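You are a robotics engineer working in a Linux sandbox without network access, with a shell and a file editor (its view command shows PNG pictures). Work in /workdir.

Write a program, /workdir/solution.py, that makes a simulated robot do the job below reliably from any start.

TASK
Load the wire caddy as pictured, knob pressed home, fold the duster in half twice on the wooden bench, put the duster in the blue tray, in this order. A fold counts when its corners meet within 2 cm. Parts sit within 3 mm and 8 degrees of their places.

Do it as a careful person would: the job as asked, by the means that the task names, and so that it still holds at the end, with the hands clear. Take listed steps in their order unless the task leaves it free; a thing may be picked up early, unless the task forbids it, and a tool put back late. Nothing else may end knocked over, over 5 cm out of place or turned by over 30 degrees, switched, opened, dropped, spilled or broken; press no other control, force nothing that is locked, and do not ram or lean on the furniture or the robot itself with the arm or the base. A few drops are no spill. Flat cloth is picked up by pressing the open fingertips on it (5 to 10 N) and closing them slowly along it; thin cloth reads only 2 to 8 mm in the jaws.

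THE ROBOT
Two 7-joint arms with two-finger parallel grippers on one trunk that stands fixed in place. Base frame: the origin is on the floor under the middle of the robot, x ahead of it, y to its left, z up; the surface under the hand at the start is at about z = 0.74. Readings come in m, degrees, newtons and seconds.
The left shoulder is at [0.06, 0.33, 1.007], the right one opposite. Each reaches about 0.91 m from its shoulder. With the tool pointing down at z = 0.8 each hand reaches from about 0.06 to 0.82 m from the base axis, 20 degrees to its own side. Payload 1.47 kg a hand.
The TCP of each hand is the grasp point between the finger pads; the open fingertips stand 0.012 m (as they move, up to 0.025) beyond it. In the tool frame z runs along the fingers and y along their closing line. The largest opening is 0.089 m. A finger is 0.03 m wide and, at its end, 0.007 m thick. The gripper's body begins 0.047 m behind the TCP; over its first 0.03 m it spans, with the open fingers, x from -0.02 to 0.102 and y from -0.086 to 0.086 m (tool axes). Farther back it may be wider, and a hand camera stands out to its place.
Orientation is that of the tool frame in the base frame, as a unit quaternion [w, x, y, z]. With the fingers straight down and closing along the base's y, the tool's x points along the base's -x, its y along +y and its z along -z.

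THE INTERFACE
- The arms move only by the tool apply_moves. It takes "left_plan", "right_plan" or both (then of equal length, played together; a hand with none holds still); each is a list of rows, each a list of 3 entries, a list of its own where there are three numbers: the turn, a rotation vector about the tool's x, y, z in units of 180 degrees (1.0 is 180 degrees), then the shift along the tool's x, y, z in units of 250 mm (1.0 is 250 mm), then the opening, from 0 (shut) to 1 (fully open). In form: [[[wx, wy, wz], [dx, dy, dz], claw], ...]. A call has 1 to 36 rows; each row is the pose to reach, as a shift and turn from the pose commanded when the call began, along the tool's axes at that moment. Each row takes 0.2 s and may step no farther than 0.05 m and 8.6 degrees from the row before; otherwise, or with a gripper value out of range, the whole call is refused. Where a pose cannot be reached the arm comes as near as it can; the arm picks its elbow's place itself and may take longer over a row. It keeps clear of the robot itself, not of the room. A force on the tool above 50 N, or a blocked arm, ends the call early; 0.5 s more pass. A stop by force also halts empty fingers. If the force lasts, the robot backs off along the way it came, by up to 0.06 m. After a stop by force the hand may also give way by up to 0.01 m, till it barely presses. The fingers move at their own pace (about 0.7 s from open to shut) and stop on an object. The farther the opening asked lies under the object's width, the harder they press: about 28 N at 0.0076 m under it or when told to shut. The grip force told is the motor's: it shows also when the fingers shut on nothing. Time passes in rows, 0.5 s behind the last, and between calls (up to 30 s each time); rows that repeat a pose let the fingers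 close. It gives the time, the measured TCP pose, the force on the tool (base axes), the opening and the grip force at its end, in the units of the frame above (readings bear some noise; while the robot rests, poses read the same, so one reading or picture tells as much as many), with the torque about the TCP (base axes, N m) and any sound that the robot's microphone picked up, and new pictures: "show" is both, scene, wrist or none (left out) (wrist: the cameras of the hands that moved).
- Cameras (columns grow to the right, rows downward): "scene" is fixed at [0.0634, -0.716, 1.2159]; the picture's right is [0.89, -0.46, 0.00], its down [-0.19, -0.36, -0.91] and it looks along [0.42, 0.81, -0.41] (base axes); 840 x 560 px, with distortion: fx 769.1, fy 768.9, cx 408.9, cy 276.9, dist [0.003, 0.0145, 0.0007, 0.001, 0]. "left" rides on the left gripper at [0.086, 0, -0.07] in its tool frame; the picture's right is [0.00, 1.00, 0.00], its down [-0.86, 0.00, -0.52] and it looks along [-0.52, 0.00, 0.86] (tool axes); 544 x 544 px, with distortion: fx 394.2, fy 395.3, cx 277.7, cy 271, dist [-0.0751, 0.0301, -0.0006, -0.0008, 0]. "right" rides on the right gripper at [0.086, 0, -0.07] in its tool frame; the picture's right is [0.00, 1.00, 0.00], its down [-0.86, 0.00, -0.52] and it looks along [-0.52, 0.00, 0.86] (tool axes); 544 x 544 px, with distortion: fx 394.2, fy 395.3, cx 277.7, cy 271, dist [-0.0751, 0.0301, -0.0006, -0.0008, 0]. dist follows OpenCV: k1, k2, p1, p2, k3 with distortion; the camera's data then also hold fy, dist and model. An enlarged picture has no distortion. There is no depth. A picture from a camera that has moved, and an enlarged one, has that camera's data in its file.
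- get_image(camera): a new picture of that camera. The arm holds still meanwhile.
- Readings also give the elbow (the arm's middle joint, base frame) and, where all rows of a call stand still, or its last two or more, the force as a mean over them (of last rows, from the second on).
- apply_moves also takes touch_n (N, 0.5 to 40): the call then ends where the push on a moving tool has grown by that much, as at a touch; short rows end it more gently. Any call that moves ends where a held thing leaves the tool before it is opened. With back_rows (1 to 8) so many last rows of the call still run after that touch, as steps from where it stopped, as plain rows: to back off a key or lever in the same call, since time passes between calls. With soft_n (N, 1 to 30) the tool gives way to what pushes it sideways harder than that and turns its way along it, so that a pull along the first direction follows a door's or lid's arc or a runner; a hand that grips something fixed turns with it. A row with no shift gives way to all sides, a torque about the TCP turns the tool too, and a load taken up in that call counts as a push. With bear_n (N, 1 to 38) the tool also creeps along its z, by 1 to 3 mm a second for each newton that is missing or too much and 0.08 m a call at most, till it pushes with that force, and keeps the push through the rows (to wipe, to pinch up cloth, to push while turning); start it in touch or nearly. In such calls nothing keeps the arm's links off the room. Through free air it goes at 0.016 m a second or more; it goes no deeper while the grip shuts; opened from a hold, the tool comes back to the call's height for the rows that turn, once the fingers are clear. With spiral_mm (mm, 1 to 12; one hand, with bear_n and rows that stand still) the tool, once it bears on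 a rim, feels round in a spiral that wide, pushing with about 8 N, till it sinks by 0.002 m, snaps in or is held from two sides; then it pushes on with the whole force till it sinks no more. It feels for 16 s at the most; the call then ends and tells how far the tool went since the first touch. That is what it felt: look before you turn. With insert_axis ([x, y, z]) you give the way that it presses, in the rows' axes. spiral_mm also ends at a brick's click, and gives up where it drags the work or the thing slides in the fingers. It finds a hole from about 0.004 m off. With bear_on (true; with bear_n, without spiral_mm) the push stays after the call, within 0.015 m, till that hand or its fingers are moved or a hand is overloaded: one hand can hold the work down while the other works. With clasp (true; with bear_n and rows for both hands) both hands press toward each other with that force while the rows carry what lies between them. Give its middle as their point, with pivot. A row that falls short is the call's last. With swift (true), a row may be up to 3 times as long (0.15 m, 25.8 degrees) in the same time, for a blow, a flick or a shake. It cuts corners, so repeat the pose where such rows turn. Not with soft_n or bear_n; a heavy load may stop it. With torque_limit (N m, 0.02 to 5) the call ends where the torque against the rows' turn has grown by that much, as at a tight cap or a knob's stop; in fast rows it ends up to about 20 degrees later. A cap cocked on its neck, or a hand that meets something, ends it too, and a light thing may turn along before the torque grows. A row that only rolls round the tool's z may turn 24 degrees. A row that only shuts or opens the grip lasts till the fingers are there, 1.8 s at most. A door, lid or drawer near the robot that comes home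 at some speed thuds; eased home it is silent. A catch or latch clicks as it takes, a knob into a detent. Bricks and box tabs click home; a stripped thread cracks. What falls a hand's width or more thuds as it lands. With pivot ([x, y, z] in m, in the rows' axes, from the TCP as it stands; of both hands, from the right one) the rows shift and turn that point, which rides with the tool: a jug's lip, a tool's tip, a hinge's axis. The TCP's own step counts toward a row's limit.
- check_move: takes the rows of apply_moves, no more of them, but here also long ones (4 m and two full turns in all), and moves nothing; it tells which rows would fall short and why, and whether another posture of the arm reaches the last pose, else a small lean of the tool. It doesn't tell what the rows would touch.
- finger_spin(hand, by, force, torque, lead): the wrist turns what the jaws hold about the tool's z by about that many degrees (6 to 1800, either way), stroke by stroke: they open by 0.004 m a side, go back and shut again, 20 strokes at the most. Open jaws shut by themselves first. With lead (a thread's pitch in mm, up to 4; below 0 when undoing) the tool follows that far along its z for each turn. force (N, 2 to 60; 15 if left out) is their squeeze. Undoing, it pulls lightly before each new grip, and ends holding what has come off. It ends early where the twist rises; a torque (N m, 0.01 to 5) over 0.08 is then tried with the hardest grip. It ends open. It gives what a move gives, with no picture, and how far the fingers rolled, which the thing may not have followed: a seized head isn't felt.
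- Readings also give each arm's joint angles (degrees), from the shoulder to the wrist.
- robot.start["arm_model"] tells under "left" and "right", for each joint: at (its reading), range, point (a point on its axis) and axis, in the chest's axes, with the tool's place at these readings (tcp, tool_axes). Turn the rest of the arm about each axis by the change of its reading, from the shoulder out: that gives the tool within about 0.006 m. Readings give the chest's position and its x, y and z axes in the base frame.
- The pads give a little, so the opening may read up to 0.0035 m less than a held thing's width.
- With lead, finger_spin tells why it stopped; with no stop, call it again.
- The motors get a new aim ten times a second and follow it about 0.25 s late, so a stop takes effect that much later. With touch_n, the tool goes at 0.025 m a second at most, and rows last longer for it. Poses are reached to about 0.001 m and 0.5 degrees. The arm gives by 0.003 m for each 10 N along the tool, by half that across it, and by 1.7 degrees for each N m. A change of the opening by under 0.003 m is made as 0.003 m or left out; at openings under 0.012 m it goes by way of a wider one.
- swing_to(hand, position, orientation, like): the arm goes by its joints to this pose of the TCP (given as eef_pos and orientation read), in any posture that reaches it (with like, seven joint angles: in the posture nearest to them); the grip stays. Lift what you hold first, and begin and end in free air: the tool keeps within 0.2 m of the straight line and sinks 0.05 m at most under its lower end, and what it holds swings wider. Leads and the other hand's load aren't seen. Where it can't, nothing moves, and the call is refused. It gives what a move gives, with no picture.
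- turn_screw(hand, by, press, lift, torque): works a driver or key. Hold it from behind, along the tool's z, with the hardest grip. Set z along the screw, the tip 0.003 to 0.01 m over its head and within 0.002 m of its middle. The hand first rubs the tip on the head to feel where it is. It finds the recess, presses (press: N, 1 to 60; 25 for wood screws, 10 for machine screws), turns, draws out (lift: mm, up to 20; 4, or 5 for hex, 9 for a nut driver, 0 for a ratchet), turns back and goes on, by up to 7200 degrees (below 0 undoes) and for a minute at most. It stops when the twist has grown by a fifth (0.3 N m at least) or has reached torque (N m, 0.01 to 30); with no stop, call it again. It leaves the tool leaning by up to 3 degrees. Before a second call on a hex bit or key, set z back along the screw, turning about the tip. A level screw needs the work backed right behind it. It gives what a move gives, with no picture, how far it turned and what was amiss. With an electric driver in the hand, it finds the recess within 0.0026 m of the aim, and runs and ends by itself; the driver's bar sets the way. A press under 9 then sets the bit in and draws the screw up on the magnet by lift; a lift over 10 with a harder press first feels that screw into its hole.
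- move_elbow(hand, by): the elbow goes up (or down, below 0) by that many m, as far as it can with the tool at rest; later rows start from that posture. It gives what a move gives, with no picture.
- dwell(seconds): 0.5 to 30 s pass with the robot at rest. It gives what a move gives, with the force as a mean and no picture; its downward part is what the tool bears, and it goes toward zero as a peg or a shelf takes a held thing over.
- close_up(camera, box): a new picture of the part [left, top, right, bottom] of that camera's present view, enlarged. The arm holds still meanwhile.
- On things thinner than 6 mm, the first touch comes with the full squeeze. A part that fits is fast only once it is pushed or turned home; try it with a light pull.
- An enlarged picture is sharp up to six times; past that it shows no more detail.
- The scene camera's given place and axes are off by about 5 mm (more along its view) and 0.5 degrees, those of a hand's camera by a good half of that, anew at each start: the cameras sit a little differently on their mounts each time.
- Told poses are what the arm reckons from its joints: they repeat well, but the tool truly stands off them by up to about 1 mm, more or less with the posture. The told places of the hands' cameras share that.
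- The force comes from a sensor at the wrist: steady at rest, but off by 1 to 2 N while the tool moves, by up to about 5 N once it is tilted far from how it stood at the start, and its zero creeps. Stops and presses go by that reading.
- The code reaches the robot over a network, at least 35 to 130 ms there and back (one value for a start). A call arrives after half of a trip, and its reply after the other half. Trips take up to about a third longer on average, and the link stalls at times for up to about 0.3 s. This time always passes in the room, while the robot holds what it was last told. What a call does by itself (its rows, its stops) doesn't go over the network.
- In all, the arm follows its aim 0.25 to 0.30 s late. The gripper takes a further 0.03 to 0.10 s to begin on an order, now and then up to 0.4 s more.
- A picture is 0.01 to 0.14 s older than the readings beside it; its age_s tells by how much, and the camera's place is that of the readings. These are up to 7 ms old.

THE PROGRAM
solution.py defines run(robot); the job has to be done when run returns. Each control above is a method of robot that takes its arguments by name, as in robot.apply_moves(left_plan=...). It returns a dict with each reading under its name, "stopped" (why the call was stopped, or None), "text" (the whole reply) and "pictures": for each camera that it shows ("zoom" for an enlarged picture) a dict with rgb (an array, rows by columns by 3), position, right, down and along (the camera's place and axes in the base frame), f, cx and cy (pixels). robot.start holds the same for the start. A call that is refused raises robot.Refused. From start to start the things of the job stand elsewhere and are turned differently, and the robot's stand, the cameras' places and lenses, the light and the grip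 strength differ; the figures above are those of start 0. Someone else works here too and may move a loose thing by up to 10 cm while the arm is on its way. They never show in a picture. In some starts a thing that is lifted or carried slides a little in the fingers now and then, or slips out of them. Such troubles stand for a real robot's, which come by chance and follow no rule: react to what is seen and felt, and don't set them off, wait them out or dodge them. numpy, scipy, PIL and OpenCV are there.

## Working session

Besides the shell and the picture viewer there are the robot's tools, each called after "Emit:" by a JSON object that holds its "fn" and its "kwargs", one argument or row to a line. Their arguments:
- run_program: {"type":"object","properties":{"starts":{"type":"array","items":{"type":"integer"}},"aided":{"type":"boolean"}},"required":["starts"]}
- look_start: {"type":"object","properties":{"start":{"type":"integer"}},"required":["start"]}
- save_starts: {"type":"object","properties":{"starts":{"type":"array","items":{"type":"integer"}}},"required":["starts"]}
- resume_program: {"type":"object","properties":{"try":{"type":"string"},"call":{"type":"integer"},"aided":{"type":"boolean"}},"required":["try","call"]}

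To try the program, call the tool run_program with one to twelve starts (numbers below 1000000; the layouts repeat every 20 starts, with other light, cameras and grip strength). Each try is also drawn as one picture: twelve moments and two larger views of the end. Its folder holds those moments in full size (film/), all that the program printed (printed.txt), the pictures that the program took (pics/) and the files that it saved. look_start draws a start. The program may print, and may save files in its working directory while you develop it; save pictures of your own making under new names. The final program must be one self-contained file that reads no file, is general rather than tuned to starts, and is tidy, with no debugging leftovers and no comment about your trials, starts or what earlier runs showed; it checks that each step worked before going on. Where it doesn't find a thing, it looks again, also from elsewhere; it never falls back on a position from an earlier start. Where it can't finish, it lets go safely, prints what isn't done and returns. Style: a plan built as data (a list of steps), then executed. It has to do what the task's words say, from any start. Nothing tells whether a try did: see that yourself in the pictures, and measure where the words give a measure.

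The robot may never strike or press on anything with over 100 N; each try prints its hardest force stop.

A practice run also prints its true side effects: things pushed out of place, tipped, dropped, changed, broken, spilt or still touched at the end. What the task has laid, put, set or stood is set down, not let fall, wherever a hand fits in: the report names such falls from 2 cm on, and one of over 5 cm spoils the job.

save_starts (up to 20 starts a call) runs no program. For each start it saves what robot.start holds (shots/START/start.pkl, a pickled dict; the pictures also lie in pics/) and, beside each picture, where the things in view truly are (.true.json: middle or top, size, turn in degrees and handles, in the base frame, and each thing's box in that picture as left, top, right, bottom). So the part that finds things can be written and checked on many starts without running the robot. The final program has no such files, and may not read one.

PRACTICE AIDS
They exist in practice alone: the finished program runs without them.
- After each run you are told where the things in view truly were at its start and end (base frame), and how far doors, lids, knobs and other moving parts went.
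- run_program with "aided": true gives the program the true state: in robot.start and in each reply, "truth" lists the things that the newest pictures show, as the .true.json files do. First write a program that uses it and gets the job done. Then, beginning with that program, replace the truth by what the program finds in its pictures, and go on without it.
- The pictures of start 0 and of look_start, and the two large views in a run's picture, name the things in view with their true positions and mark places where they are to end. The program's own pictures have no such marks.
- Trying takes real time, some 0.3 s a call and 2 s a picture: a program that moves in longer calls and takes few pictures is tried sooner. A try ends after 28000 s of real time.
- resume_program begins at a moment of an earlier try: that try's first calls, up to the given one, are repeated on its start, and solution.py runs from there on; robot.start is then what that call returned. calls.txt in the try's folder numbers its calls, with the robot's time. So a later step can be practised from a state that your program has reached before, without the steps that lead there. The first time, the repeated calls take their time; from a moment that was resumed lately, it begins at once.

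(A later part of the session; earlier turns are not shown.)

```bash
cd /workdir/dev; cat src/50_caddy.py
```

```text
# ---------------------------------------------------------------- loading the caddy

LOADER = "left"
TRAVEL_Z = 0.890
FINGER_ROOM = 0.014
HOVER = 0.055
PRESS_HOME = 34
STEEPEST = 65
ASKEW = 13
BENCH_LOOKOUTS = [(0.51, 0.37), (0.55, 0.15), (0.50, 0.58), (0.62, 0.37)]


def hand_boxes(width):
    """The fingers, the gripper's body and the wrist behind it, as boxes in the tool frame."""
    span = 0.042 + width / 2
    return finger_boxes(width) + [((-0.02, -span, -0.077), (0.102, span, -0.047)),
                                  ((-0.05, -0.075, -0.25), (0.115, 0.075, -0.077))]


class Loader:
    """Puts the parts on the caddy with one hand."""

    def __init__(self, rig):
        self.rig, self.jig = rig, None
        self.places = {}
        self.loaded = set()
        self.cloth = np.zeros((0, 3))

    # ---- looking

    def look_from_above(self, xy, distance=0.42, yaw=-90):
        self.rig.opening[LOADER] = FULL_WIDTH
        self.rig.move(LOADER, *self.rig.way_over(LOADER, camera_over(point(xy, BOARD_Z), distance, yaw, 8), TRAVEL_Z))
        return self.rig.look(LOADER)

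    def find_jig(self):
        for xy in BENCH_LOOKOUTS:
            view = self.look_from_above(xy, 0.48)
            caddy = find_caddy(view, xy)
            if caddy is not None:
                self.jig = Jig(caddy)
                self.survey(self.look_from_above(self.jig.board.at - X * 0.02))
                self.measure_caddy()
                return
        raise Setback("the caddy is not in sight")

    def post_axes(self):
        """The hand's axes at the posts: it closes across the caddy, its camera toward +y."""
        angle = heading(self.jig.caddy.axes[:, 0])
        return tool_axes(-90 + wrap(2 * (angle + 90)) / 2)

    def measure_caddy(self):
        """Fits the caddy from close by, in the posture in which the hand will load it."""
        self.rig.travel(LOADER, Pose(self.jig.on_post(0, POST_TOPS[0] + 0.035), self.post_axes()), TRAVEL_Z)
        view = self.rig.look(LOADER)
        seed = slide_onto_edges(view, caddy_shape, self.jig.caddy, 0.006)[1]
        caddy = fit_shape([view], caddy_shape, seed, [0.004, 0.004, 0.0015], LEVEL + [1.5])
        if rate(view, caddy_shape, caddy) < 0.4:
            raise Setback("the caddy is not where it was seen")
        self.jig = Jig(caddy)

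    def survey(self, view):
        """Notes where the view shows the loose parts and the duster."""
        for name, part in PARTS.items():
            pose = None if name in self.loaded else part.find(view, self.jig.board.at, 0.36, self.jig)
            if pose is not None:
                self.places[name] = pose
        plan = Map(view, self.jig.board.at, 0.36, BENCH_Z + 0.012, 0.004)
        self.cloth = plan.points[cv2.morphologyEx(np.uint8(plan.of(painted(view, "duster")) > 0.5),
                                                  cv2.MORPH_OPEN, plan.disc(0.004)) > 0]
        for name, pose in self.places.items():
            self.cloth = self.cloth[length(self.cloth - pose.at) > 0.036 * (name == "yellow reel")]

    def locate(self, name):
        """Where the part is, looking over the board and round it if that is not known."""
        for offset, yaw in (((-0.02, 0), -90), ((-0.02, -0.17), -90), ((-0.02, 0.17), -90), ((0.08, 0), -180)):
            if name in self.places:
                break
            self.survey(self.look_from_above(self.jig.board.at[:2] + offset, yaw=yaw))
        if name not in self.places:
            raise Setback(f"the {name} is not in sight")
        return self.places[name]

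    # ---- choosing grips

    def obstacles(self, but):
        """Points on everything that stands up from the bench, and on the space of the leaflet behind the caddy."""
        back = self.jig.caddy.at[0] + 0.075
        leaflet = [[back + 0.36 * z, self.jig.caddy.at[1] - y, BENCH_Z + z]
                   for y in np.arange(0, 0.4, 0.02) for z in np.arange(0, 0.27, 0.02)]
        parts = [pose.out(PARTS[name].cloud) for name, pose in self.places.items() if name != but]
        return np.concatenate([self.jig.posts, self.cloth, leaflet] + parts)

    def clearance(self, hand, width, obstacles):
        """The least room round the hand, or how far it would go into something."""
        boxes = hand_boxes(width)
        near = hand.into(obstacles[length(obstacles - hand.at) < 0.26])
        room = min(box_distance(near, low, high).min(initial=1) for low, high in boxes)
        tip, gap = tip_reach(width - FINGER_ROOM), width / 2
        low_points = [[x, s * y, tip] for x in (-FINGER_HALF, 0, FINGER_HALF) for s in (1, -1)
                      for y in (gap - FINGER_ROOM / 2, gap + 0.009)]
        low_points = hand.out(np.concatenate([low_points] + [box_corners(*box) for box in boxes[4:]]))
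        above = (low_points[:, 2] - self.jig.floor(low_points, 0.0015)).min()
        return room if above > 0.001 else min(room, above - 0.002)

    def grips(self, name, pose):
        """Hand poses that could take the part, each with a cost."""
        part = PARTS[name]
        reach = tip_reach(part.width)
        if pose.tilt > 50:
            yaw = heading(-pose.axes[:, 2]) if pose.tilt < 150 else -90
            ends = (yaw,) if name == "knob" else (yaw, yaw + 180)
            below = part.radius if pose.tilt < 150 else part.height / 2
            for axes in (turn(Z * end) @ turn(Y * -dip) @ DOWN for end in ends for dip in (15, 0)):
                for depth in (0.55 * below, 0.3 * below):
                    for offset in (0.004, 0, 0.008, -0.004, -0.008):
                        yield (Pose(pose.at + axes @ [offset, 0, depth - reach], axes),
                               0.3 * abs(offset - 0.004) - 0.6 * depth - 0.004 * abs(axes[2, 0]))
            return
        lean = lean_of(pose.axes[:, 2]) * (pose.tilt > 5)
        yaws = heading(pose.axes[:, 0]) + np.array([0, 180]) if name == "top bar" else range(-90, -450, -15)
        stances = [(tool_axes(yaw, lean), 0) for yaw in yaws]
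        if pose.tilt > 12:
            stances += [(tool_axes(heading(lean) + way + skew), 0.004 + 0.001 * (way < 0))
                        for way in (90, -90) for skew in (0, 8, -8)]
        for axes, cost in stances:
            for lift in (0.0035, 0.006, 0.009):
                for offset in (0, 0.0035, -0.0035, 0.007, -0.007):
                    hand = Pose(pose.at + axes @ [offset, 0, part.height / 2 - lift - reach], axes)
                    yield hand, cost + 0.4 * abs(offset) + 0.6 * lift + abs(wrist_yaw(LOADER, hand) + 90) * 1e-5

    def best_grip(self, name, pose):
        obstacles, width = self.obstacles(name), PARTS[name].width + FINGER_ROOM
        grips = [(hand, cost + 0.05 * (not wrist_free(LOADER, hand))
                  + max(strain(LOADER, hand), strain(LOADER, along_fingers(hand, -HOVER))))
                 for hand, cost in self.grips(name, pose)]
        best, best_merit = None, -np.inf
        for hand, cost in sorted(grips, key=lambda grip: grip[1]):
            if 0.006 - cost > best_merit:
                room = self.clearance(hand, width, obstacles)
                merit = min(room, 0.006) + 3 * min(room, 0) - cost
                if merit > best_merit:
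                    best, best_merit = hand, merit
        return best

    # ---- taking and putting down

    def take(self, name):
        """Grips the part and lifts it. Gives its pose in the tool frame."""
        part, rig = PARTS[name], self.rig
        rig.opening[LOADER] = FULL_WIDTH
        grip = self.best_grip(name, self.locate(name))
        for _ in range(4):
            hover = along_fingers(grip, -HOVER)
            close = rig.is_at(LOADER, hover, 0.03)
            rig.travel(LOADER, hover, 0 if close else TRAVEL_Z)
            pose = part.find(rig.look(LOADER), self.places.pop(name).at, 0.13, self.jig)
            if pose is None:
                raise Setback(f"the {name} is no longer where it was")
            self.places[name] = pose
            grip = self.best_grip(name, pose)
            if rig.is_at(LOADER, along_fingers(grip, -HOVER), 0.021):
                break
        rig.opening[LOADER] = part.width + FINGER_ROOM
        rig.move(LOADER, along_fingers(grip, -0.8 * HOVER), along_fingers(grip, -part.height - 0.008), step=0.015)
        rig.move(LOADER, grip, step=0.005, touch_n=5)
        del self.places[name]
        if not rig.is_at(LOADER, grip, 0.005):
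            raise Setback(f"the fingers met something beside the {name}")
        rig.fingers({LOADER: [part.width + 0.006, part.width, part.width - 0.006] + [part.width - 0.011] * 2})
        if not self.holds(name):
            raise Setback(f"the fingers did not close on the {name}")
        held = rig.pose(LOADER).inverse() * pose
        rig.move(LOADER, rig.pose(LOADER).moved(Z * 0.015), rig.pose(LOADER).at_height(TRAVEL_Z), step=0.02)
        return Pose(held.at * [1, 0, 1], held.axes)

    def holds(self, name):
        return -0.0065 < self.rig.width(LOADER) - PARTS[name].width < 0.0025

    def measure_hold(self, name, held):
        """Where the part now sits between the fingers."""
        part = PARTS[name]
        if not self.holds(name):
            raise Setback(f"the {name} slipped out of the fingers")
        view = self.rig.look(LOADER, holding=True)
        shifts = np.arange(-0.012, 0.0121, 0.001)
        seeds = [view.tool * Pose(held.at + [x, 0, z], turn(Y * angle) @ held.axes)
                 for angle in (0, -7, 7, -15, 15) for x in shifts for z in shifts[::2]]
        seeds = sorted(seeds, key=lambda seed: -rate(view, part.shape, seed))[:4] + [view.tool * held]
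        poses = [fit_shape([view], part.shape, seed, [0.003, 0.0006, 0.003], [1.5, 5, 1.5], view.tool.axes,
                           (8, 6, 4, 3, 3)) for seed in seeds]
        best = max(poses, key=lambda pose: rate(view, part.shape, pose))
        if not part.shows(view, best):
            raise Setback(f"the {name} does not show between the fingers")
        return view.tool.inverse() * best

    def hand_for(self, name, held, at, axes):
        """The hand pose, nearest to these axes, that brings the held part upright to a point."""
        axes = turn(-lean_of(axes @ held.axes[:, 2])) @ axes
        if name == "top bar":
            skew = heading(axes @ held.axes[:, 0]) - heading(self.jig.caddy.axes[:, 0])
            axes = turn(Z * -wrap(2 * skew) / 2) @ axes
        return Pose(at - axes @ held.at, axes)

    def let_go(self, width):
        self.rig.fingers({LOADER: [min(FULL_WIDTH, width + extra) for extra in (-0.002, 0.002, 0.006, FINGER_ROOM)]})
        hand = self.rig.pose(LOADER)
        clear = along_fingers(hand, -0.03)
        self.rig.move(LOADER, clear, clear.at_height(max(TRAVEL_Z, clear.at[2])), step=0.025)

    def set_down(self, name, held):
        """Stands the held part on a free piece of the board, as upright as the hand can."""
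        part, rig, obstacles = PARTS[name], self.rig, self.obstacles(name)
        slant = np.degrees(np.arctan2(held.axes[0, 2], -held.axes[2, 2]))
        slant = STEEPEST if abs(slant) > 50 else max(slant, -20)
        choices = []
        for spot in (self.jig.board.out([x, y, 0]) for x in np.arange(-0.09, 0.091, 0.03)
                     for y in np.arange(-0.01, 0.111, 0.03)):
            for yaw in (-90, -270, -135, -225, -180) if abs(slant) > 10 else (-90,):
                axes = turn(Z * yaw) @ turn(Y * slant) @ DOWN
                points = held.out(part.cloud) @ axes.T
                hand = Pose(point(spot - axes @ held.at, BOARD_Z - points[:, 2].min()), axes)
                free = length(obstacles[:, None, :2] - (hand.at + points)[::5, :2]).min()
                room = self.clearance(hand.moved(Z * 0.006), part.width + FINGER_ROOM, obstacles)
                choices.append((min(free, 0.035) + 3 * min(room, 0.015) - 0.05 * length(spot - self.jig.board.at), hand))
        choices = [hand for _, hand in sorted(choices, key=lambda choice: -choice[0])[:12]]
        hand = next((hand for hand in choices if rig.reaches(LOADER, *rig.way_over(LOADER, hand, TRAVEL_Z))), choices[0])
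        rig.move(LOADER, *rig.way_over(LOADER, hand.moved(Z * 0.022), TRAVEL_Z))
        rig.move(LOADER, hand.moved(Z * -0.004), step=0.004, touch_n=3)
        if self.holds(name):
            self.places[name] = Pose(point(rig.pose(LOADER).out(held.at), BOARD_Z + part.height / 2))
        self.let_go(part.width)

    # ---- threading on

    def lower_onto(self, name, held, seat, post_top):
        """Slides the held part down its post. True if it has come to its seat, or for the knob onto the tip."""
        rig, part = self.rig, PARTS[name]
        goal = self.hand_for(name, held, seat, self.post_axes())
        rise = post_top + part.height / 2 - seat[2]
        rig.move(LOADER, goal.moved(Z * (rise + 0.006)), step=0.015)
        rest, rig.sounds = rig.force(LOADER), ""
        for _ in range(5):
            if not self.holds(name):
                raise Setback(f"the {name} slipped out of the fingers")
            rig.move(LOADER, rig.pose(LOADER).at_height(goal.at[2] - 0.002), step=0.005, touch_n=7)
            left = rig.pose(LOADER).at[2] - goal.at[2]
            if left < (rise - 0.002 if name == "knob" else 0.004):
                return True
            push = (rig.force(LOADER) - rest) * [1, 1, 0]
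            if length(push) > 1.5 and left < rise - 0.001:
                rig.move(LOADER, rig.pose(LOADER).moved(push * 0.00015 + unit(push) * 0.0003))
            else:
                rig.fingers({LOADER: [rig.opening[LOADER]] * 2}, bear_n=9, spiral_mm=4)
        rig.move(LOADER, rig.pose(LOADER).at_height(goal.at[2] + rise + 0.015), step=0.01)
        return False

    def put_on(self, name, held, post, seat):
        """Carries the held part to its post and leaves it there. False if it had to be set down again."""
        part = PARTS[name]
        post_top = self.jig.on_post(post, POST_TOPS[post])[2]
        over = point(seat, self.jig.on_post(0, POST_TOPS[0])[2] + 0.022 + part.height / 2)
        self.rig.travel(LOADER, self.hand_for(name, held, over, self.post_axes()), TRAVEL_Z)
        for _ in range(3):
            held = self.measure_hold(name, held)
            if held.tilt < 180 - ASKEW:
                break
            if self.lower_onto(name, held, seat, post_top):
                self.let_go(part.width)
                return True
        self.set_down(name, held)
        return False

    def seen_at(self, name, seat):
        """The part's pose, if the hand's camera shows it at or just over its seat."""
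        part = PARTS[name]
        self.rig.opening[LOADER] = FULL_WIDTH
        self.rig.travel(LOADER, Pose(point(seat, TRAVEL_Z), self.post_axes()), TRAVEL_Z)
        view = self.rig.look(LOADER)
        poses = [fit_shape([view], part.shape, Pose(seat + Z * rise, self.jig.caddy.axes), [0.001, 0.001, 0.002], [2, 2, 1])
                 for rise in (0, 0.003, 0.006, 0.009)]
        best = max(poses, key=lambda pose: rate(view, part.shape, pose))
        return best if part.shows(view, best) else None

    def load(self, name, post, height):
        """Puts the part on a post, its underside at a height over the caddy's deck."""
        seat = self.jig.on_post(post, CADDY_DECK + height + PARTS[name].height / 2)
        for _ in range(4):
            held = self.take(name)
            if held.tilt < 180 - ASKEW:
                self.set_down(name, held)
            elif self.put_on(name, held, post, seat):
                break
        pose = self.seen_at(name, seat)
        if pose is None or length(pose.at - seat) > (0.012 if name == "knob" else 0.003):
            raise Setback(f"the {name} does not sit on its post")
        self.places[name] = pose
        self.loaded.add(name)

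    def press_knob(self):
        """Presses the knob down onto the bar with the shut fingers."""
        rig = self.rig
        seat = self.jig.on_post(0, CADDY_DECK + 2 * REEL_HEIGHT + Bar.height + KNOB_HEIGHT / 2)
        home = Pose(seat + Z * (KNOB_HEIGHT / 2 + tip_reach(0)), self.post_axes())
        rig.opening[LOADER] = 0
        rig.travel(LOADER, home.moved(Z * 0.02), TRAVEL_Z + 0.01)
        for depth in (0.016, 0.020):
            rig.move(LOADER, home.moved(Z * -depth), step=0.003, touch_n=PRESS_HOME)
            rig.move(LOADER, home.moved(Z * (0.02 + depth)), step=0.02)
            if "snap" in rig.sounds or "click" in rig.sounds:
                break
        pose = self.seen_at("knob", seat)
        if pose is None or length(pose.at - seat) > 0.0025:
            raise Setback("the knob is not home")

    def recover(self):
        """After a setback: puts down what the hand still holds and lifts the hand clear."""
        rig = self.rig
        if rig.width(LOADER) > rig.opening[LOADER] + 0.004:
            rig.move(LOADER, *rig.way_over(LOADER, Pose(point(self.jig.board.at, 0.83), self.post_axes()), TRAVEL_Z))
            rig.move(LOADER, rig.pose(LOADER).at_height(BOARD_Z + 0.024), step=0.005, touch_n=3)
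        self.let_go(rig.width(LOADER))
```

```bash
cd /workdir/dev; cat src/60_duster.py src/70_run.py; cat hook.py build.py lg.py vw.py
```

```text
# ---------------------------------------------------------------- finding the duster and the tray

DUSTER_SIDE = 0.262
LAYER = 0.005
TRAY_SIDE, TRAY_FLOOR, TRAY_RIM = 0.215, 0.744, 0.765
SPACING = 0.002

Corner = namedtuple("Corner", "index at ahead behind flaw")


def square_to(angle):
    """The heading nearest to straight ahead among those square or parallel to this one."""
    return wrap(4 * angle) / 4


class Cloth:
    """The duster's outline on the bench, anticlockwise and evenly spaced, and the rectangle round it."""

    def __init__(self, outline):
        if cv2.contourArea(np.float32(outline), True) < 0:
            outline = outline[::-1]
        outline = ndimage.gaussian_filter1d(outline, 1.5, axis=0, mode="wrap")
        along = np.r_[0, np.cumsum(length(np.roll(outline, -1, 0) - outline))]
        stations = np.arange(0, along[-1], SPACING)
        self.outline = np.stack([np.interp(stations, along[:-1], outline[:, k], period=along[-1]) for k in (0, 1)]
                                + [0 * stations], 1)
        self.area = area_of(outline)
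        middle, angle, _ = rectangle_of(outline)
        self.frame = Pose(point(middle, 0), turn(Z * square_to(angle)))
        self.size = np.ptp(self.frame.into(self.outline), axis=0)[:2]

    def corner(self, far, left):
        """The outline's outermost point toward one corner of the rectangle; far and left are 1 or -1."""
        return self.outline[(self.frame.into(self.outline) @ [far, left, 0]).argmax()]

    def rim(self, outward, beside):
        """The outline's outermost point in a direction, on the line through a point."""
        abreast = self.outline[abs((self.outline - beside) @ np.cross(Z, outward)) < 0.012]
        reach = (abreast - beside) @ outward
        return point(beside, 0) + outward * np.median(reach[reach > reach.max() - 0.01])

    def sides(self):
        """The widths at both ends along x, then those along y."""
        widths = []
        for way, other, extent in ((0, 1, self.size[1]), (1, 0, self.size[0])):
            outward = self.frame.axes[:, way]
            for end in (1, -1):
                beside = self.frame.at + self.frame.axes[:, other] * end * max(extent / 2 - 0.025, 0)
                widths.append((self.rim(outward, beside) - self.rim(-outward, beside)) @ outward)
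        return np.reshape(widths, (2, 2))

    def is_block(self, size, slack):
        """Whether it lies as a full rectangle of this size along x and y."""
        gaps = [length(self.corner(*signs) - self.frame.out(point(self.size / 2 * signs, 0)))
                for signs in ((1, 1), (1, -1), (-1, 1), (-1, -1))]
        return np.all(abs(self.sides().T - size) < slack) and np.all(self.size < np.add(size, 2 * slack)) and max(gaps) < 0.022

    def corners(self):
        """Points of the outline that could be the cloth's own corners: sharp and about square."""
        count = len(self.outline)
        ahead, behind = (unit(np.roll(self.outline, -way * 12, 0) - self.outline) for way in (1, -1))
        angles = np.degrees(np.arctan2(np.cross(ahead, behind)[:, 2], (ahead * behind).sum(1))) % 360
        found = []
        for index in np.flatnonzero((angles < 128) & (angles == ndimage.minimum_filter1d(angles, 17, mode="wrap"))):
            arms = [self.outline[(index + way * np.arange(4, 15)) % count] for way in (1, -1)]
            ways = [unit(arm[-3:].mean(0) - arm[:3].mean(0)) for arm in arms]
            angle = np.degrees(np.arccos(ways[0] @ ways[1]))
            if 25 < angle < 140:
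                meet = np.linalg.solve(np.stack([ways[0], -ways[1]], 1)[:2], (arms[1].mean(0) - arms[0].mean(0))[:2])
                blunt = length(arms[0].mean(0) + meet[0] * ways[0] - self.outline[index])
                found.append(Corner(index, self.outline[index], *ways, abs(angle - 90) / 20 + blunt / 0.002))
        return found

    def hems(self):
        """Pairs of corners with one whole side of the cloth between them, the likeliest first."""
        pairs = []
        for first in self.corners():
            for second in self.corners():
                along = (second.index - first.index) % len(self.outline) * SPACING
                chord = second.at - first.at
                if 0.21 < along < 0.30 and 0.15 < length(chord) < DUSTER_SIDE + 0.012:
                    flaw = first.flaw + second.flaw + abs(along - DUSTER_SIDE) / 0.012
                    pairs.append((flaw + 2 * abs(unit(chord)[0]) + (chord[1] < 0), first, second))
        return sorted(pairs, key=lambda pair: pair[0])

    def shows_in(self, view, near, z):
        """Whether the view shows the outline round a point where it was."""
        inward = np.cross(Z, unit(np.roll(self.outline, -3, 0) - np.roll(self.outline, 3, 0)))
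        close = length(self.outline[:, :2] - near[:2]) < 0.045
        inside, outside = (self.outline[close] + way * 0.008 * inward[close] + Z * z for way in (1, -1))
        return share_painted(view, "duster", inside) > 0.7 and share_painted(view, "duster", outside, False) < 0.35


def find_cloth(view, middle, z):
    """The duster as the view shows it at height z, and whether all of it is in the picture."""
    plan = Map(view, middle, 0.36, z, 0.001)
    patches = plan.patches(plan.of(painted(view, "duster")) > 0.5, thinnest=0.004, gaps=0.004)
    if not patches or area_of(patches[0]) < 0.005:
        return None, False
    cloth = Cloth(patches[0])
    halo = cloth.outline + 0.006 * unit(cloth.outline - cloth.frame.at) + Z * z
    return cloth, view.sees(halo).mean() > 0.99


def find_tray(view, middle):
    plan = Map(view, middle, 0.36, TRAY_RIM, 0.002)
    for outline in plan.patches(plan.of(painted(view, "blue", True)) > 0.5, thinnest=0.006, gaps=0.01)[:3]:
        centre, angle, size = rectangle_of(outline)
        if np.all(abs(size - TRAY_SIDE) < 0.018):
            return Pose(point(centre, TRAY_FLOOR), turn(Z * square_to(angle)))
    return None


# ---------------------------------------------------------------- folding

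CLEAR_Z = 0.90
HALF_FOLDED = 0.129
FLOP = 0.006
LANDING_TILT = 22
TRAY_LOOKOUTS = [(0.0, -0.62), (0.0, -0.48), (0.0, -0.76), (0.12, -0.62), (-0.08, -0.62)]

Pinch = namedtuple("Pinch", "tilt opening bite force least")
ONE_LAYER = Pinch(tilt=4, opening=0.040, bite=0.028, force=7, least=0.002)
TWO_LAYERS = Pinch(tilt=18, opening=0.042, bite=0.032, force=8, least=0.0075)
FOUR_LAYERS = Pinch(tilt=28, opening=0.058, bite=0.040, force=9, least=0.0095)


def by_tips(tips, yaw, pointing=X, tilt=0.0, width=0.008):
    """The hand's pose with its fingertips at a point, the fingers tilted toward a direction."""
    return along_fingers(Pose(tips, tool_axes(yaw, np.cross(pointing, Z) * tilt)), -tip_reach(width))


def tips_of(hand):
    return along_fingers(hand, tip_reach(0.008)).at


def pinch_pose(edge, inward, yaw, pinch):
    """The inner finger over the cloth, the outer one just over the bench beyond its edge."""
    cos, sin = np.cos(np.radians(pinch.tilt)), np.sin(np.radians(pinch.tilt))
    height = BENCH_Z + max(0.003 + (0.007 + pinch.opening / 2) * sin, LAYER + 0.002)
    return by_tips(point(edge + inward * (pinch.bite - pinch.opening / 2 * cos), height),
                   yaw, inward, pinch.tilt, pinch.opening)


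class Folder:
    """Spreads the duster, folds it and lays it in the tray."""

    def __init__(self, rig, loader):
        self.rig, self.loader = rig, loader
        self.tray, self.last_seen = None, None

    # ---- looking

    def park(self, side):
        rig = self.rig
        if not rig.is_at(side, PARKED[side], 0.03):
            rig.move(side, *rig.way_over(side, PARKED[side], CLEAR_Z + 0.04))

    def look_down(self, side, xy):
        """A view from straight above a point, the other hand out of the way."""
        self.park("left" if side == "right" else "right")
        self.rig.opening[side] = FULL_WIDTH
        self.rig.move(side, *self.rig.way_over(side, camera_over(point(xy, BENCH_Z) - X * 0.08, 0.46, -180, 10), CLEAR_Z))
        return self.rig.look(side)

    def see_tray(self):
        board = self.loader.jig.board.at[:2]
        known = [] if self.tray is None else [self.tray.at[:2]]
        for xy in known + [board + offset for offset in TRAY_LOOKOUTS]:
            view = self.look_down("right", xy)
            self.tray = find_tray(view, xy)
            if self.tray is not None:
                return view
        raise Setback("the tray is not in sight")

    def spot(self):
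        """The middle of the free bench between the board, the tray and the leaflet, within reach of both hands."""
        board = self.loader.jig.board.at
        left, right = board[1] - BOARD_HALF[0], self.tray.at[1] + 0.54 * TRAY_SIDE
        return np.array([np.clip(0.46, board[0] - 0.04, board[0] + 0.02), max((left + right) / 2, left - 0.21), 0])

    def see(self, layers=1):
        """The duster's whole outline."""
        if self.tray is None:
            self.see_tray()
        xy = self.spot() if self.last_seen is None else self.last_seen
        others = [self.spot() + Y * shift for shift in (0.0, -0.2, 0.2)]
        for _ in range(5):
            view = self.look_down("left" if xy[1] > -0.1 else "right", xy)
            cloth, whole = find_cloth(view, xy, BENCH_Z + layers * LAYER)
            if cloth is None and not others:
                break
            if whole or cloth is not None and length(cloth.frame.at[:2] - xy[:2]) < 0.02:
                self.last_seen = cloth.frame.at
                return cloth
            xy = others.pop(0) if cloth is None else cloth.frame.at
        raise Setback("the duster is not in sight")

    # ---- handling

    def carry(self, ways, step=0.03):
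        if not self.rig.play(ways, step):
            raise Setback(f"the hands were stopped ({self.rig.state['stopped']})")

    def holding(self, sides, least=ONE_LAYER.least):
        if min(self.rig.width(side) for side in sides) < least:
            raise Setback("the duster is not in the fingers")

    def pinch(self, cloth, hands, inwards, pinch, layers=1):
        """Takes the duster's edge with the hands at these poses, keeping each inner finger in its place."""
        rig = self.rig
        for side in SHOULDERS:
            if side not in hands:
                self.park(side)
        hovers = {side: hand.moved(Z * 0.06) for side, hand in hands.items()}
        rig.opening.update({side: pinch.opening for side in hands})
        self.carry({side: [rig.pose(side).at_height(max(CLEAR_Z, rig.pose(side).at[2])), hover.at_height(CLEAR_Z), hover]
                    for side, hover in hovers.items()}, ROW_STEP)
        if not all(rig.is_at(side, hover, 0.005) for side, hover in hovers.items()):
            self.carry({side: [hover] for side, hover in hovers.items()})
        for side, hover in hovers.items():
            if not rig.is_at(side, hover, 0.008):
                raise Setback(f"the {side} hand does not reach the duster")
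            if not cloth.shows_in(rig.look(side), tips_of(hover), BENCH_Z + layers * LAYER):
                raise Setback("the duster is no longer where it was")
        self.carry({side: [hand.moved(Z * 0.025)] for side, hand in hands.items()}, 0.02)
        rig.play({side: [hand] for side, hand in hands.items()}, 0.005, touch_n=pinch.force)
        widths = [pinch.opening] * 2 + list(np.linspace(pinch.opening, 0, 8)[1:]) + [0] * 2
        creep = {side: [inwards[side] * (pinch.opening - max(width, layers * LAYER)) / 2 for width in widths]
                 for side in hands}
        rig.fingers({side: widths for side in hands}, creep, bear_n=pinch.force)
        self.holding(hands, pinch.least)

    def release(self, sides, opening=0.036):
        """Opens the fingers and draws them out along their length."""
        rig = self.rig
        rig.fingers({side: [0.6 * opening, opening, opening] for side in sides})
        outs = {side: along_fingers(rig.pose(side), -0.05) for side in sides}
        rig.play({side: [out.moved(rig.pose(side).axes[:, 2] * 0.025), out, out.at_height(max(CLEAR_Z, out.at[2]))]
                  for side, out in outs.items()}, 0.02)

    def recover(self):
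        """After a setback: lowers what the hands still hold onto the bench, and lets go."""
        rig = self.rig
        shut = [side for side in SHOULDERS if rig.opening[side] == 0]
        if any(rig.width(side) > ONE_LAYER.least for side in shut):
            rig.play({side: [rig.pose(side).at_height(min(rig.pose(side).at[2], BENCH_Z + 0.055))] for side in shut}, 0.02)
        if shut:
            self.release(shut)

    # ---- spreading

    def corner_pinch(self, side, corner, hem, chord):
        """The pose to take a corner by the hem that leaves it, and the direction into the cloth there."""
        other = corner.behind if hem is corner.ahead else corner.ahead
        angle = heading(chord) + np.clip(wrap(heading(hem) - heading(chord)), -30, 30)
        middle = heading(corner.at[:2] - SHOULDERS[side]) - 180
        angle = middle + np.clip(wrap(angle - middle), -160, 160)
        inward = toward(angle + 90) * np.sign(toward(angle + 90) @ (other - hem * (other @ hem)))
        return pinch_pose(corner.at + hem * 0.024, inward, angle, ONE_LAYER), inward

    def can_pinch(self, side, hand):
        jig = self.loader.jig
        tips = hand.out(box_corners((-FINGER_HALF, -0.03, 0), (FINGER_HALF, 0.03, 0)))
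        return strain(side, hand.moved(Z * 0.06)) == 0 and jig.floor(tips).max() == BENCH_Z

    def lay_out(self, cloth, grips):
        """Lifts the duster by two corners till it hangs free, and draws it out flat on the bench."""
        self.pinch(cloth, {side: grip[0] for side, grip in grips.items()},
                   {side: grip[1] for side, grip in grips.items()}, ONE_LAYER)
        spot, hang = self.spot(), DUSTER_SIDE - 0.032

        def stretched(x, height, tilt=0):
            return {side: by_tips(spot + [x, way * 0.104, BENCH_Z + height], -180 + way * 90, -X, tilt)
                    for side, way in (("left", 1), ("right", -1))}

        near = -DUSTER_SIDE / 2
        lifted = {side: self.rig.pose(side).moved(Z * 0.08) for side in grips}
        stages = [lifted, stretched(-0.02, hang + 0.045), stretched(near, hang + 0.02)]
        self.carry({side: [stage[side] for stage in stages] for side in grips})
        self.holding(grips)
        stages = [stretched(near, hang), stretched(near + hang - 0.02, 0.03), stretched(near + hang, 0.012)]
        self.carry({side: [stage[side] for stage in stages] for side in grips}, 0.016)
        self.last_seen = spot
        self.release(grips)

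    def drag(self, cloth, corner, goal):
        """Draws the duster along the bench by one corner, with whichever hand can take it."""
        for side in sorted(SHOULDERS, key=lambda side: length(corner.at[:2] - SHOULDERS[side])):
            for hem in (corner.ahead, corner.behind):
                hand, inward = self.corner_pinch(side, corner, hem, hem)
                if self.can_pinch(side, hand):
                    self.pinch(cloth, {side: hand}, {side: inward}, ONE_LAYER)
< truncated lines 294-295 >
... * [1, 1, 0])
                    self.carry({side: [start.moved(Z * 0.012), end.moved(Z * 0.012), end.moved(Z * 0.004)]}, 0.02)
                    self.release([side])
                    return True
        return False

    def spread(self):
        """Gets the duster to lie flat, and gives its outline then."""
        for _ in range(6):
            cloth = self.see()
            if cloth.is_block((DUSTER_SIDE, DUSTER_SIDE), 0.012):
                return cloth
            for _, first, second in cloth.hems()[:1]:
                ends = sorted([(first, first.ahead, second.at - first.at), (second, second.behind, first.at - second.at)],
                              key=lambda end: end[0].at[1])
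                grips = {side: self.corner_pinch(side, *end) for side, end in zip(("right", "left"), ends)}
                if all(self.can_pinch(side, grip[0]) for side, grip in grips.items()):
                    self.lay_out(cloth, grips)
                else:
                    self.drag(cloth, ends[0][0], self.spot() + [0.06, -0.14, 0])
        raise Setback("the duster does not lie flat")

    # ---- folding

    def fold_over(self, cloth, edges, yaws, way, pinch, layers):
        """Takes the duster at points of one edge and lays that edge on the opposite one."""
        rig = self.rig
        goals = {side: cloth.rim(way, edge) for side, edge in edges.items()}
        self.pinch(cloth, {side: pinch_pose(edge, way, yaws[side], pinch) for side, edge in edges.items()},
                   {side: way for side in edges}, pinch, layers)
        starts = {side: tips_of(rig.pose(side)) for side in edges}

        def arc(side, shares):
            end = point(goals[side] - way * (pinch.bite + FLOP), BENCH_Z + layers * LAYER + 0.012)
            return [by_tips(starts[side] + (end - starts[side]) * (1 - np.cos(np.pi * share)) / 2
                            + Z * 0.08 * np.sin(np.pi * share), yaws[side], way,
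                            pinch.tilt - share * (pinch.tilt + LANDING_TILT)) for share in shares]

        self.carry({side: arc(side, np.arange(1, 13) / 16) for side in edges})
        self.holding(edges)
        for side in edges:
            goals[side] += way * self.edge_shift(rig.look(side), goals[side], way, layers)
        self.carry({side: arc(side, np.arange(13, 17) / 16) for side in edges}, 0.01)
        self.release(edges)

    @staticmethod
    def edge_shift(view, expected, way, layers):
        """How far the lying edge is beyond where it was expected."""
        across, along = np.arange(-0.05, 0.051, 0.005), np.arange(-0.03, 0.0301, 0.0005)
        points = point(expected, BENCH_Z + layers * LAYER) + across[:, None, None] * np.cross(Z, way) + along[:, None] * way
        uv = view.project(points)
        cloth = sample(np.float32(painted(view, "duster")), uv) > 0.5
        clear = (sample(view.free, uv) > 0.5).all(1) & cloth[:, :6].all(1) & ~cloth[:, -6:].any(1)
        return np.median(along[0] + cloth[clear].sum(1) * 0.0005) if clear.sum() > 2 else 0.0

    def fold_once(self):
        cloth = self.spread()
        ahead, left = cloth.frame.axes[:, 0], cloth.frame.axes[:, 1]
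        edges = {"left": cloth.rim(ahead, cloth.corner(1, 1) - left * 0.03),
                 "right": cloth.rim(ahead, cloth.corner(1, -1) + left * 0.03)}
        self.fold_over(cloth, edges, {"left": heading(-left), "right": heading(left)}, -ahead, ONE_LAYER, 1)
        cloth = self.see(2)
        if not cloth.is_block((HALF_FOLDED, DUSTER_SIDE), 0.012):
            raise Setback("the first fold is not even")

    def fold_twice(self):
        cloth = self.see(2)
        ahead, left = cloth.frame.axes[:, 0], cloth.frame.axes[:, 1]
        edge = cloth.rim(left, cloth.frame.at - ahead * 0.008)
        self.fold_over(cloth, {"left": edge}, {"left": heading(-ahead)}, -left, TWO_LAYERS, 2)
        cloth = self.see(3)
        if not cloth.is_block((HALF_FOLDED, HALF_FOLDED), 0.012):
            raise Setback("the second fold is not even")

    def put_in_tray(self):
        """Takes the folded duster by its open side and draws it out on the tray's floor."""
        cloth = self.see(3)
        self.see_tray()
        ahead, left = cloth.frame.axes[:, 0], cloth.frame.axes[:, 1]
        edge = cloth.rim(-left, cloth.frame.at - ahead * 0.012)
        self.pinch(cloth, {"right": pinch_pose(edge, left, heading(-ahead), FOUR_LAYERS)}, {"right": left}, FOUR_LAYERS, 3)
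        start = self.rig.pose("right")

        def over_tray(y, height):
            return by_tips(self.tray.out([-0.012, y, height]), heading(-self.tray.axes[:, 0]), self.tray.axes[:, 1],
                           FOUR_LAYERS.tilt)

        self.carry({"right": [start.moved(left * 0.03 + Z * 0.07), start.moved(left * 0.04 + Z * 0.14),
                              over_tray(0.06, 0.135)]}, 0.025)
        self.holding(["right"], FOUR_LAYERS.least / 2)
        self.carry({"right": [over_tray(0.06, 0.10), over_tray(-0.02, 0.025), over_tray(-0.035, 0.012)]}, 0.012)
        self.last_seen = self.tray.at
        self.release(["right"], 0.045)
        view = self.see_tray()
        cloth = find_cloth(view, self.tray.at, TRAY_FLOOR + 3 * LAYER)[0]
        if cloth is None or abs(self.tray.into(cloth.outline)[:, :2]).max() > TRAY_SIDE / 2:
            raise Setback("the duster does not lie in the tray")
        if not cloth.is_block((HALF_FOLDED, HALF_FOLDED), 0.012):
            raise Setback("the duster has not stayed folded")


# ---------------------------------------------------------------- the plan

Step = namedtuple("Step", "title worker action arguments attempts")
RED_END, MIDDLE, PLAIN_END = 1, 0, -1

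PLAN = [
    Step("find the caddy", "loader", "find_jig", (), 2),
    Step("red reel at the red end", "loader", "load", ("red reel", RED_END, 0.0), 6),
    Step("black reel in the middle", "loader", "load", ("black reel", MIDDLE, 0.0), 6),
    Step("blue reel at the plain end", "loader", "load", ("blue reel", PLAIN_END, 0.0), 6),
    Step("yellow reel on the red one", "loader", "load", ("yellow reel", RED_END, REEL_HEIGHT), 6),
    Step("green reel on the black one", "loader", "load", ("green reel", MIDDLE, REEL_HEIGHT), 6),
    Step("orange reel on the blue one", "loader", "load", ("orange reel", PLAIN_END, REEL_HEIGHT), 6),
    Step("top bar over the posts", "loader", "load", ("top bar", MIDDLE, 2 * REEL_HEIGHT), 6),
    Step("knob on the middle post", "loader", "load", ("knob", MIDDLE, 2 * REEL_HEIGHT + Bar.height), 6),
    Step("knob pressed home", "loader", "press_knob", (), 3),
    Step("duster folded once", "folder", "fold_once", (), 2),
    Step("duster folded twice", "folder", "fold_twice", (), 1),
    Step("duster in the tray", "folder", "put_in_tray", (), 1),
]


def get_ready(rig):
    """Brings both arms into their usual postures, looking down, and calibrates their cameras."""
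    for side, xy in (("right", (0.52, -0.33)), ("left", BENCH_LOOKOUTS[0])):
        rig.swing(side, camera_over(point(xy, BOARD_Z), 0.48, -90 if side == "left" else -180, 8))
        rig.calibrate(side)


def carry_out(step, worker, refusal):
    """Tries a step until it has worked. Gives None then, or else the last reason why it did not."""
    reason = None
    for _ in range(step.attempts):
        try:
            getattr(worker, step.action)(*step.arguments)
            return None
        except (Setback, refusal) as setback:
            reason = str(setback)
            worker.recover()
    return reason


def run(robot):
    rig = Rig(robot)
    get_ready(rig)
    loader = Loader(rig)
    workers = {"loader": loader, "folder": Folder(rig, loader)}
    for index, step in enumerate(PLAN):
        reason = carry_out(step, workers[step.worker], robot.Refused)
        if reason is not None:
            print(f"Stopped, because {reason}. Not done: " + "; ".join(rest.title for rest in PLAN[index:]) + ".")
            return
    print("The caddy is loaded, and the duster lies folded in the tray.")


# ======== DEV HOOK ========
import pickle as _pk, time as _tm, functools as _ft, traceback as _tb
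_S = {'n': 0, 'rig': None, 'truth': None, 'views': [], 't0': _tm.time()}
def _log(*a):
    t = _S['rig'].state['time_s'] if _S['rig'] else 0
    open('log.txt', 'a').write('%6.1f ' % t + ' '.join(_fmt(x) for x in a) + '\n')
def _fmt(x):
    if isinstance(x, Pose):
        if x.axes[2, 2] < 0:
            y, l = yaw_and_lean(x.axes); return '<%.1f %.1f %.1f y%.0f l%.1f,%.1f>' % (*(x.at * 1000), y, l[0], l[1])
        l = lean_of(x.axes[:, 2]); return '(%.1f %.1f %.1f h%.1f l%.1f,%.1f)' % (*(x.at * 1000), heading(x.axes[:, 0]), l[0], l[1])
    if isinstance(x, View): return 'V%d' % x.n
    if isinstance(x, np.ndarray): return str(np.round(x, 4).tolist()) if x.size < 14 else 'arr%s' % (x.shape,)
    if isinstance(x, (float, np.floating)): return '%.4g' % x
    if isinstance(x, (list, tuple)): return '[' + ' '.join(_fmt(y) for y in x[:8]) + ']'
    if isinstance(x, (Jig, Loader, Rig, Folder)): return ''
    if isinstance(x, Cloth): return 'Cloth %s size %s sides %s area %.4f' % (_fmt(x.frame), np.round(x.size * 1000), np.round(x.sides().ravel() * 1000), x.area)
    if isinstance(x, (Drum, Bar)): return x.colour
    return str(x)
def _wrap(cls, name, args=True):
    f = getattr(cls, name) if cls else globals()[name]
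    @_ft.wraps(f)
    def g(*a, **k):
        try: r = f(*a, **k)
        except Setback as e:
            if not getattr(e, 'seen', 0): _log('!!', name, 'SETBACK', e); e.seen = 1
            raise
        _log(name, *(a if args else a[1:2]), '->', r); return r
    setattr(cls, name, g) if cls else globals().__setitem__(name, g)
_init = Rig.__init__
def _i(self, robot): _init(self, robot); _S['rig'] = self
Rig.__init__ = _i
def _picture(self, side):
    r = self.robot.get_image(camera=side); _S['n'] += 1; _S['truth'] = r.get('truth'); _S['pic'] = r['pictures'][side]
    return r['pictures'][side]
Rig.picture = _picture
_look = Rig.look
def _l(self, side, holding=False):
    v = _look(self, side, holding); v.n = _S['n']; m = self.mounts[side]
    _S['views'].append(dict(n=v.n, side=side, pic={k: x for k, x in _S['pic'].items() if k != 'rgb'}, tool=(v.tool.at, v.tool.axes), mount=(m.at, m.axes),
        width=None if holding else self.width(side), gain=self.gains[side], truth=_S['truth'], t=self.state['time_s']))
    _pk.dump(_S['views'], open('views.pkl', 'wb'))
    d = [t for t in _S['truth'] or [] if t['name'] == 'duster']
    if d and _S.get('cloth'): _log('  V%d' % v.n, side, 'TRUE', [[round(c * 1000) for c in p] for p in d[0]['own_corners']].__repr__(), d[0]['lies_open'], d[0]['top_z'])
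    return v
Rig.look = _l
def _report(tag, self, sides, k):
    s = self.state
    _log('  ', tag, *[x for h in sides for x in (h[0], self.pose(h), 'F%s w%.1f' % (s[h + '_ft_force'], s[h + '_gripper_width'] * 1000))], k or '',
         (s['stopped'] or '')[:90], *[key[:40] + ':' + str(s[key])[:110] for key in s if 'reach' in key or 'sound' in key or 'spiral' in key or 'heard' in key])
_play = Rig.play
def _p(self, ways, step=ROW_STEP, **k):
    r = _play(self, ways, step, **k); _report('mv', self, ways, k)
    for h in ways:
        if r and not self.is_at(h, ways[h][-1], 0.003): _log('     OFF', h, ways[h][-1], self.state[h + '_joint angles'], self.state['text'][-200:] if 0 else '')
    return r
Rig.play = _p
_fing = Rig.fingers
def _f(self, o, *a, **k):
    _fing(self, o, *a, **k); _report('fg', self, o, k)
    if 'spiral_mm' in k: _log(self.state['text'][:400].replace('\n', ' | '))
Rig.fingers = _f
for _c, _n in ((Drum, 'find'), (Bar, 'find')):
    def _mk(f):
        def g(self, view, *a):
            r = f(self, view, *a); msg = ''
            if r is not None:
                T = [t for t in _S['truth'] or [] if t['name'] in ('wire reel', 'knob', 'top bar')]
                if T:
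                    t = min(T, key=lambda t: length(r.at - t['centre'])); msg = 'err %s tilt %s' % (np.round((r.at - t['centre']) * 1000, 1), t['tilt'])
                msg += ' r%.2f' % rate(view, self.shape, r)
            _log('find', self, view, r, msg); return r
        return g
    setattr(_c, _n, _mk(getattr(_c, _n)))
for _n in ('best_grip', 'measure_hold', 'seen_at', 'lower_onto', 'take', 'set_down', 'load', 'press_knob', 'find_jig', 'put_on'): _wrap(Loader, _n, False)
_wrap(None, 'find_caddy'); _wrap(None, 'find_mount', False); _wrap(Rig, 'reaches')
_mc = Loader.measure_caddy
def _m(self): _mc(self); _log('caddy', self.jig.caddy, [t['centre'] for t in _S['truth'] or [] if t['name'] == 'wire caddy'])
Loader.measure_caddy = _m
for _n in ('see', 'lay_out', 'drag', 'pinch', 'spot', 'fold_over', 'fold_once', 'fold_twice', 'put_in_tray', 'spread'):
    if _n != 'spot': _wrap(Folder, _n, False)
_wrap(None, 'find_tray', False); _wrap(Cloth, 'shows_in', False)
_es = Folder.edge_shift
def _e(*a): r = _es(*a); _log('edge_shift', a[1], r); return r
Folder.edge_shift = staticmethod(_e)
_co = carry_out
def carry_out(step, worker, refusal):
    _S['cloth'] = step.worker != 'loader'
    _log('=== STEP', step.title, 'real %.0f' % (_tm.time() - _S['t0']))
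    r = _co(step, worker, refusal)
    if r: _log('!! FAILED', r)
    return r
_run = run
def run(robot):
    try: _run(robot)
    except Exception:
        _log('!! CRASH', _tb.format_exc()); raise
    _log('=== END real %.0f' % (_tm.time() - _S['t0']))
import glob,sys
src=''.join(open(f).read() for f in sorted(glob.glob('/workdir/dev/src/*.py'))).rstrip()+'\n'
open('/workdir/dev/sol.py','w').write(src)
if __name__=='__main__' and len(sys.argv)>1 and sys.argv[1] in('dev','final'):
    extra=''.join('\n'+a+'\n' for a in sys.argv[2:])
    open('/workdir/solution.py','w').write(src+(open('/workdir/dev/hook.py').read()+extra if sys.argv[1]=='dev' else ''))
import sys,glob,re
pat=sys.argv[2] if len(sys.argv)>2 else '.'
for d in sorted(glob.glob('/workdir/runs/'+sys.argv[1]+'*')):
    print('#####',d.split('/')[-1])
    try:
        for l in open(d+'/log.txt'):
            if re.search(pat,l): print(l.rstrip()[:230])
    except FileNotFoundError: print(open(d+'/printed.txt').read()[-1500:])
from data import *
import os
def views(d):
    d=glob.glob('/workdir/runs/'+d)[0]
    M=pickle.load(open(d+'/views.pkl','rb'))
    fs=sorted((f for f in glob.glob(d+'/pics/*.png') if not os.path.basename(f).startswith('000')),key=lambda f:int(os.path.basename(f).split('_')[0]))
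    off=len(fs)-M[-1]['n']
    class L(dict):
        def __missing__(s,n):
            m=[m for m in M if m['n']==n][0]
            v=View(dict(m['pic'],rgb=cv2.imread(fs[n-1+off])[:,:,::-1]),Pose(*m['tool']),Pose(*m['mount']),m['width'],m['gain']); v.truth=m['truth']; v.n=n; v.meta=m; s[n]=v; return v
    l=L(); l.ns=[m['n'] for m in M]; return l
if __name__=='__main__':
    V=views(sys.argv[1]); ns=[int(x) for x in sys.argv[3:]] or V.ns; sc=float(sys.argv[2])
    mont([show(V[n]) for n in ns],int(1800/(544*sc)),'/workdir/tmp/a.png',sc,ns)
```

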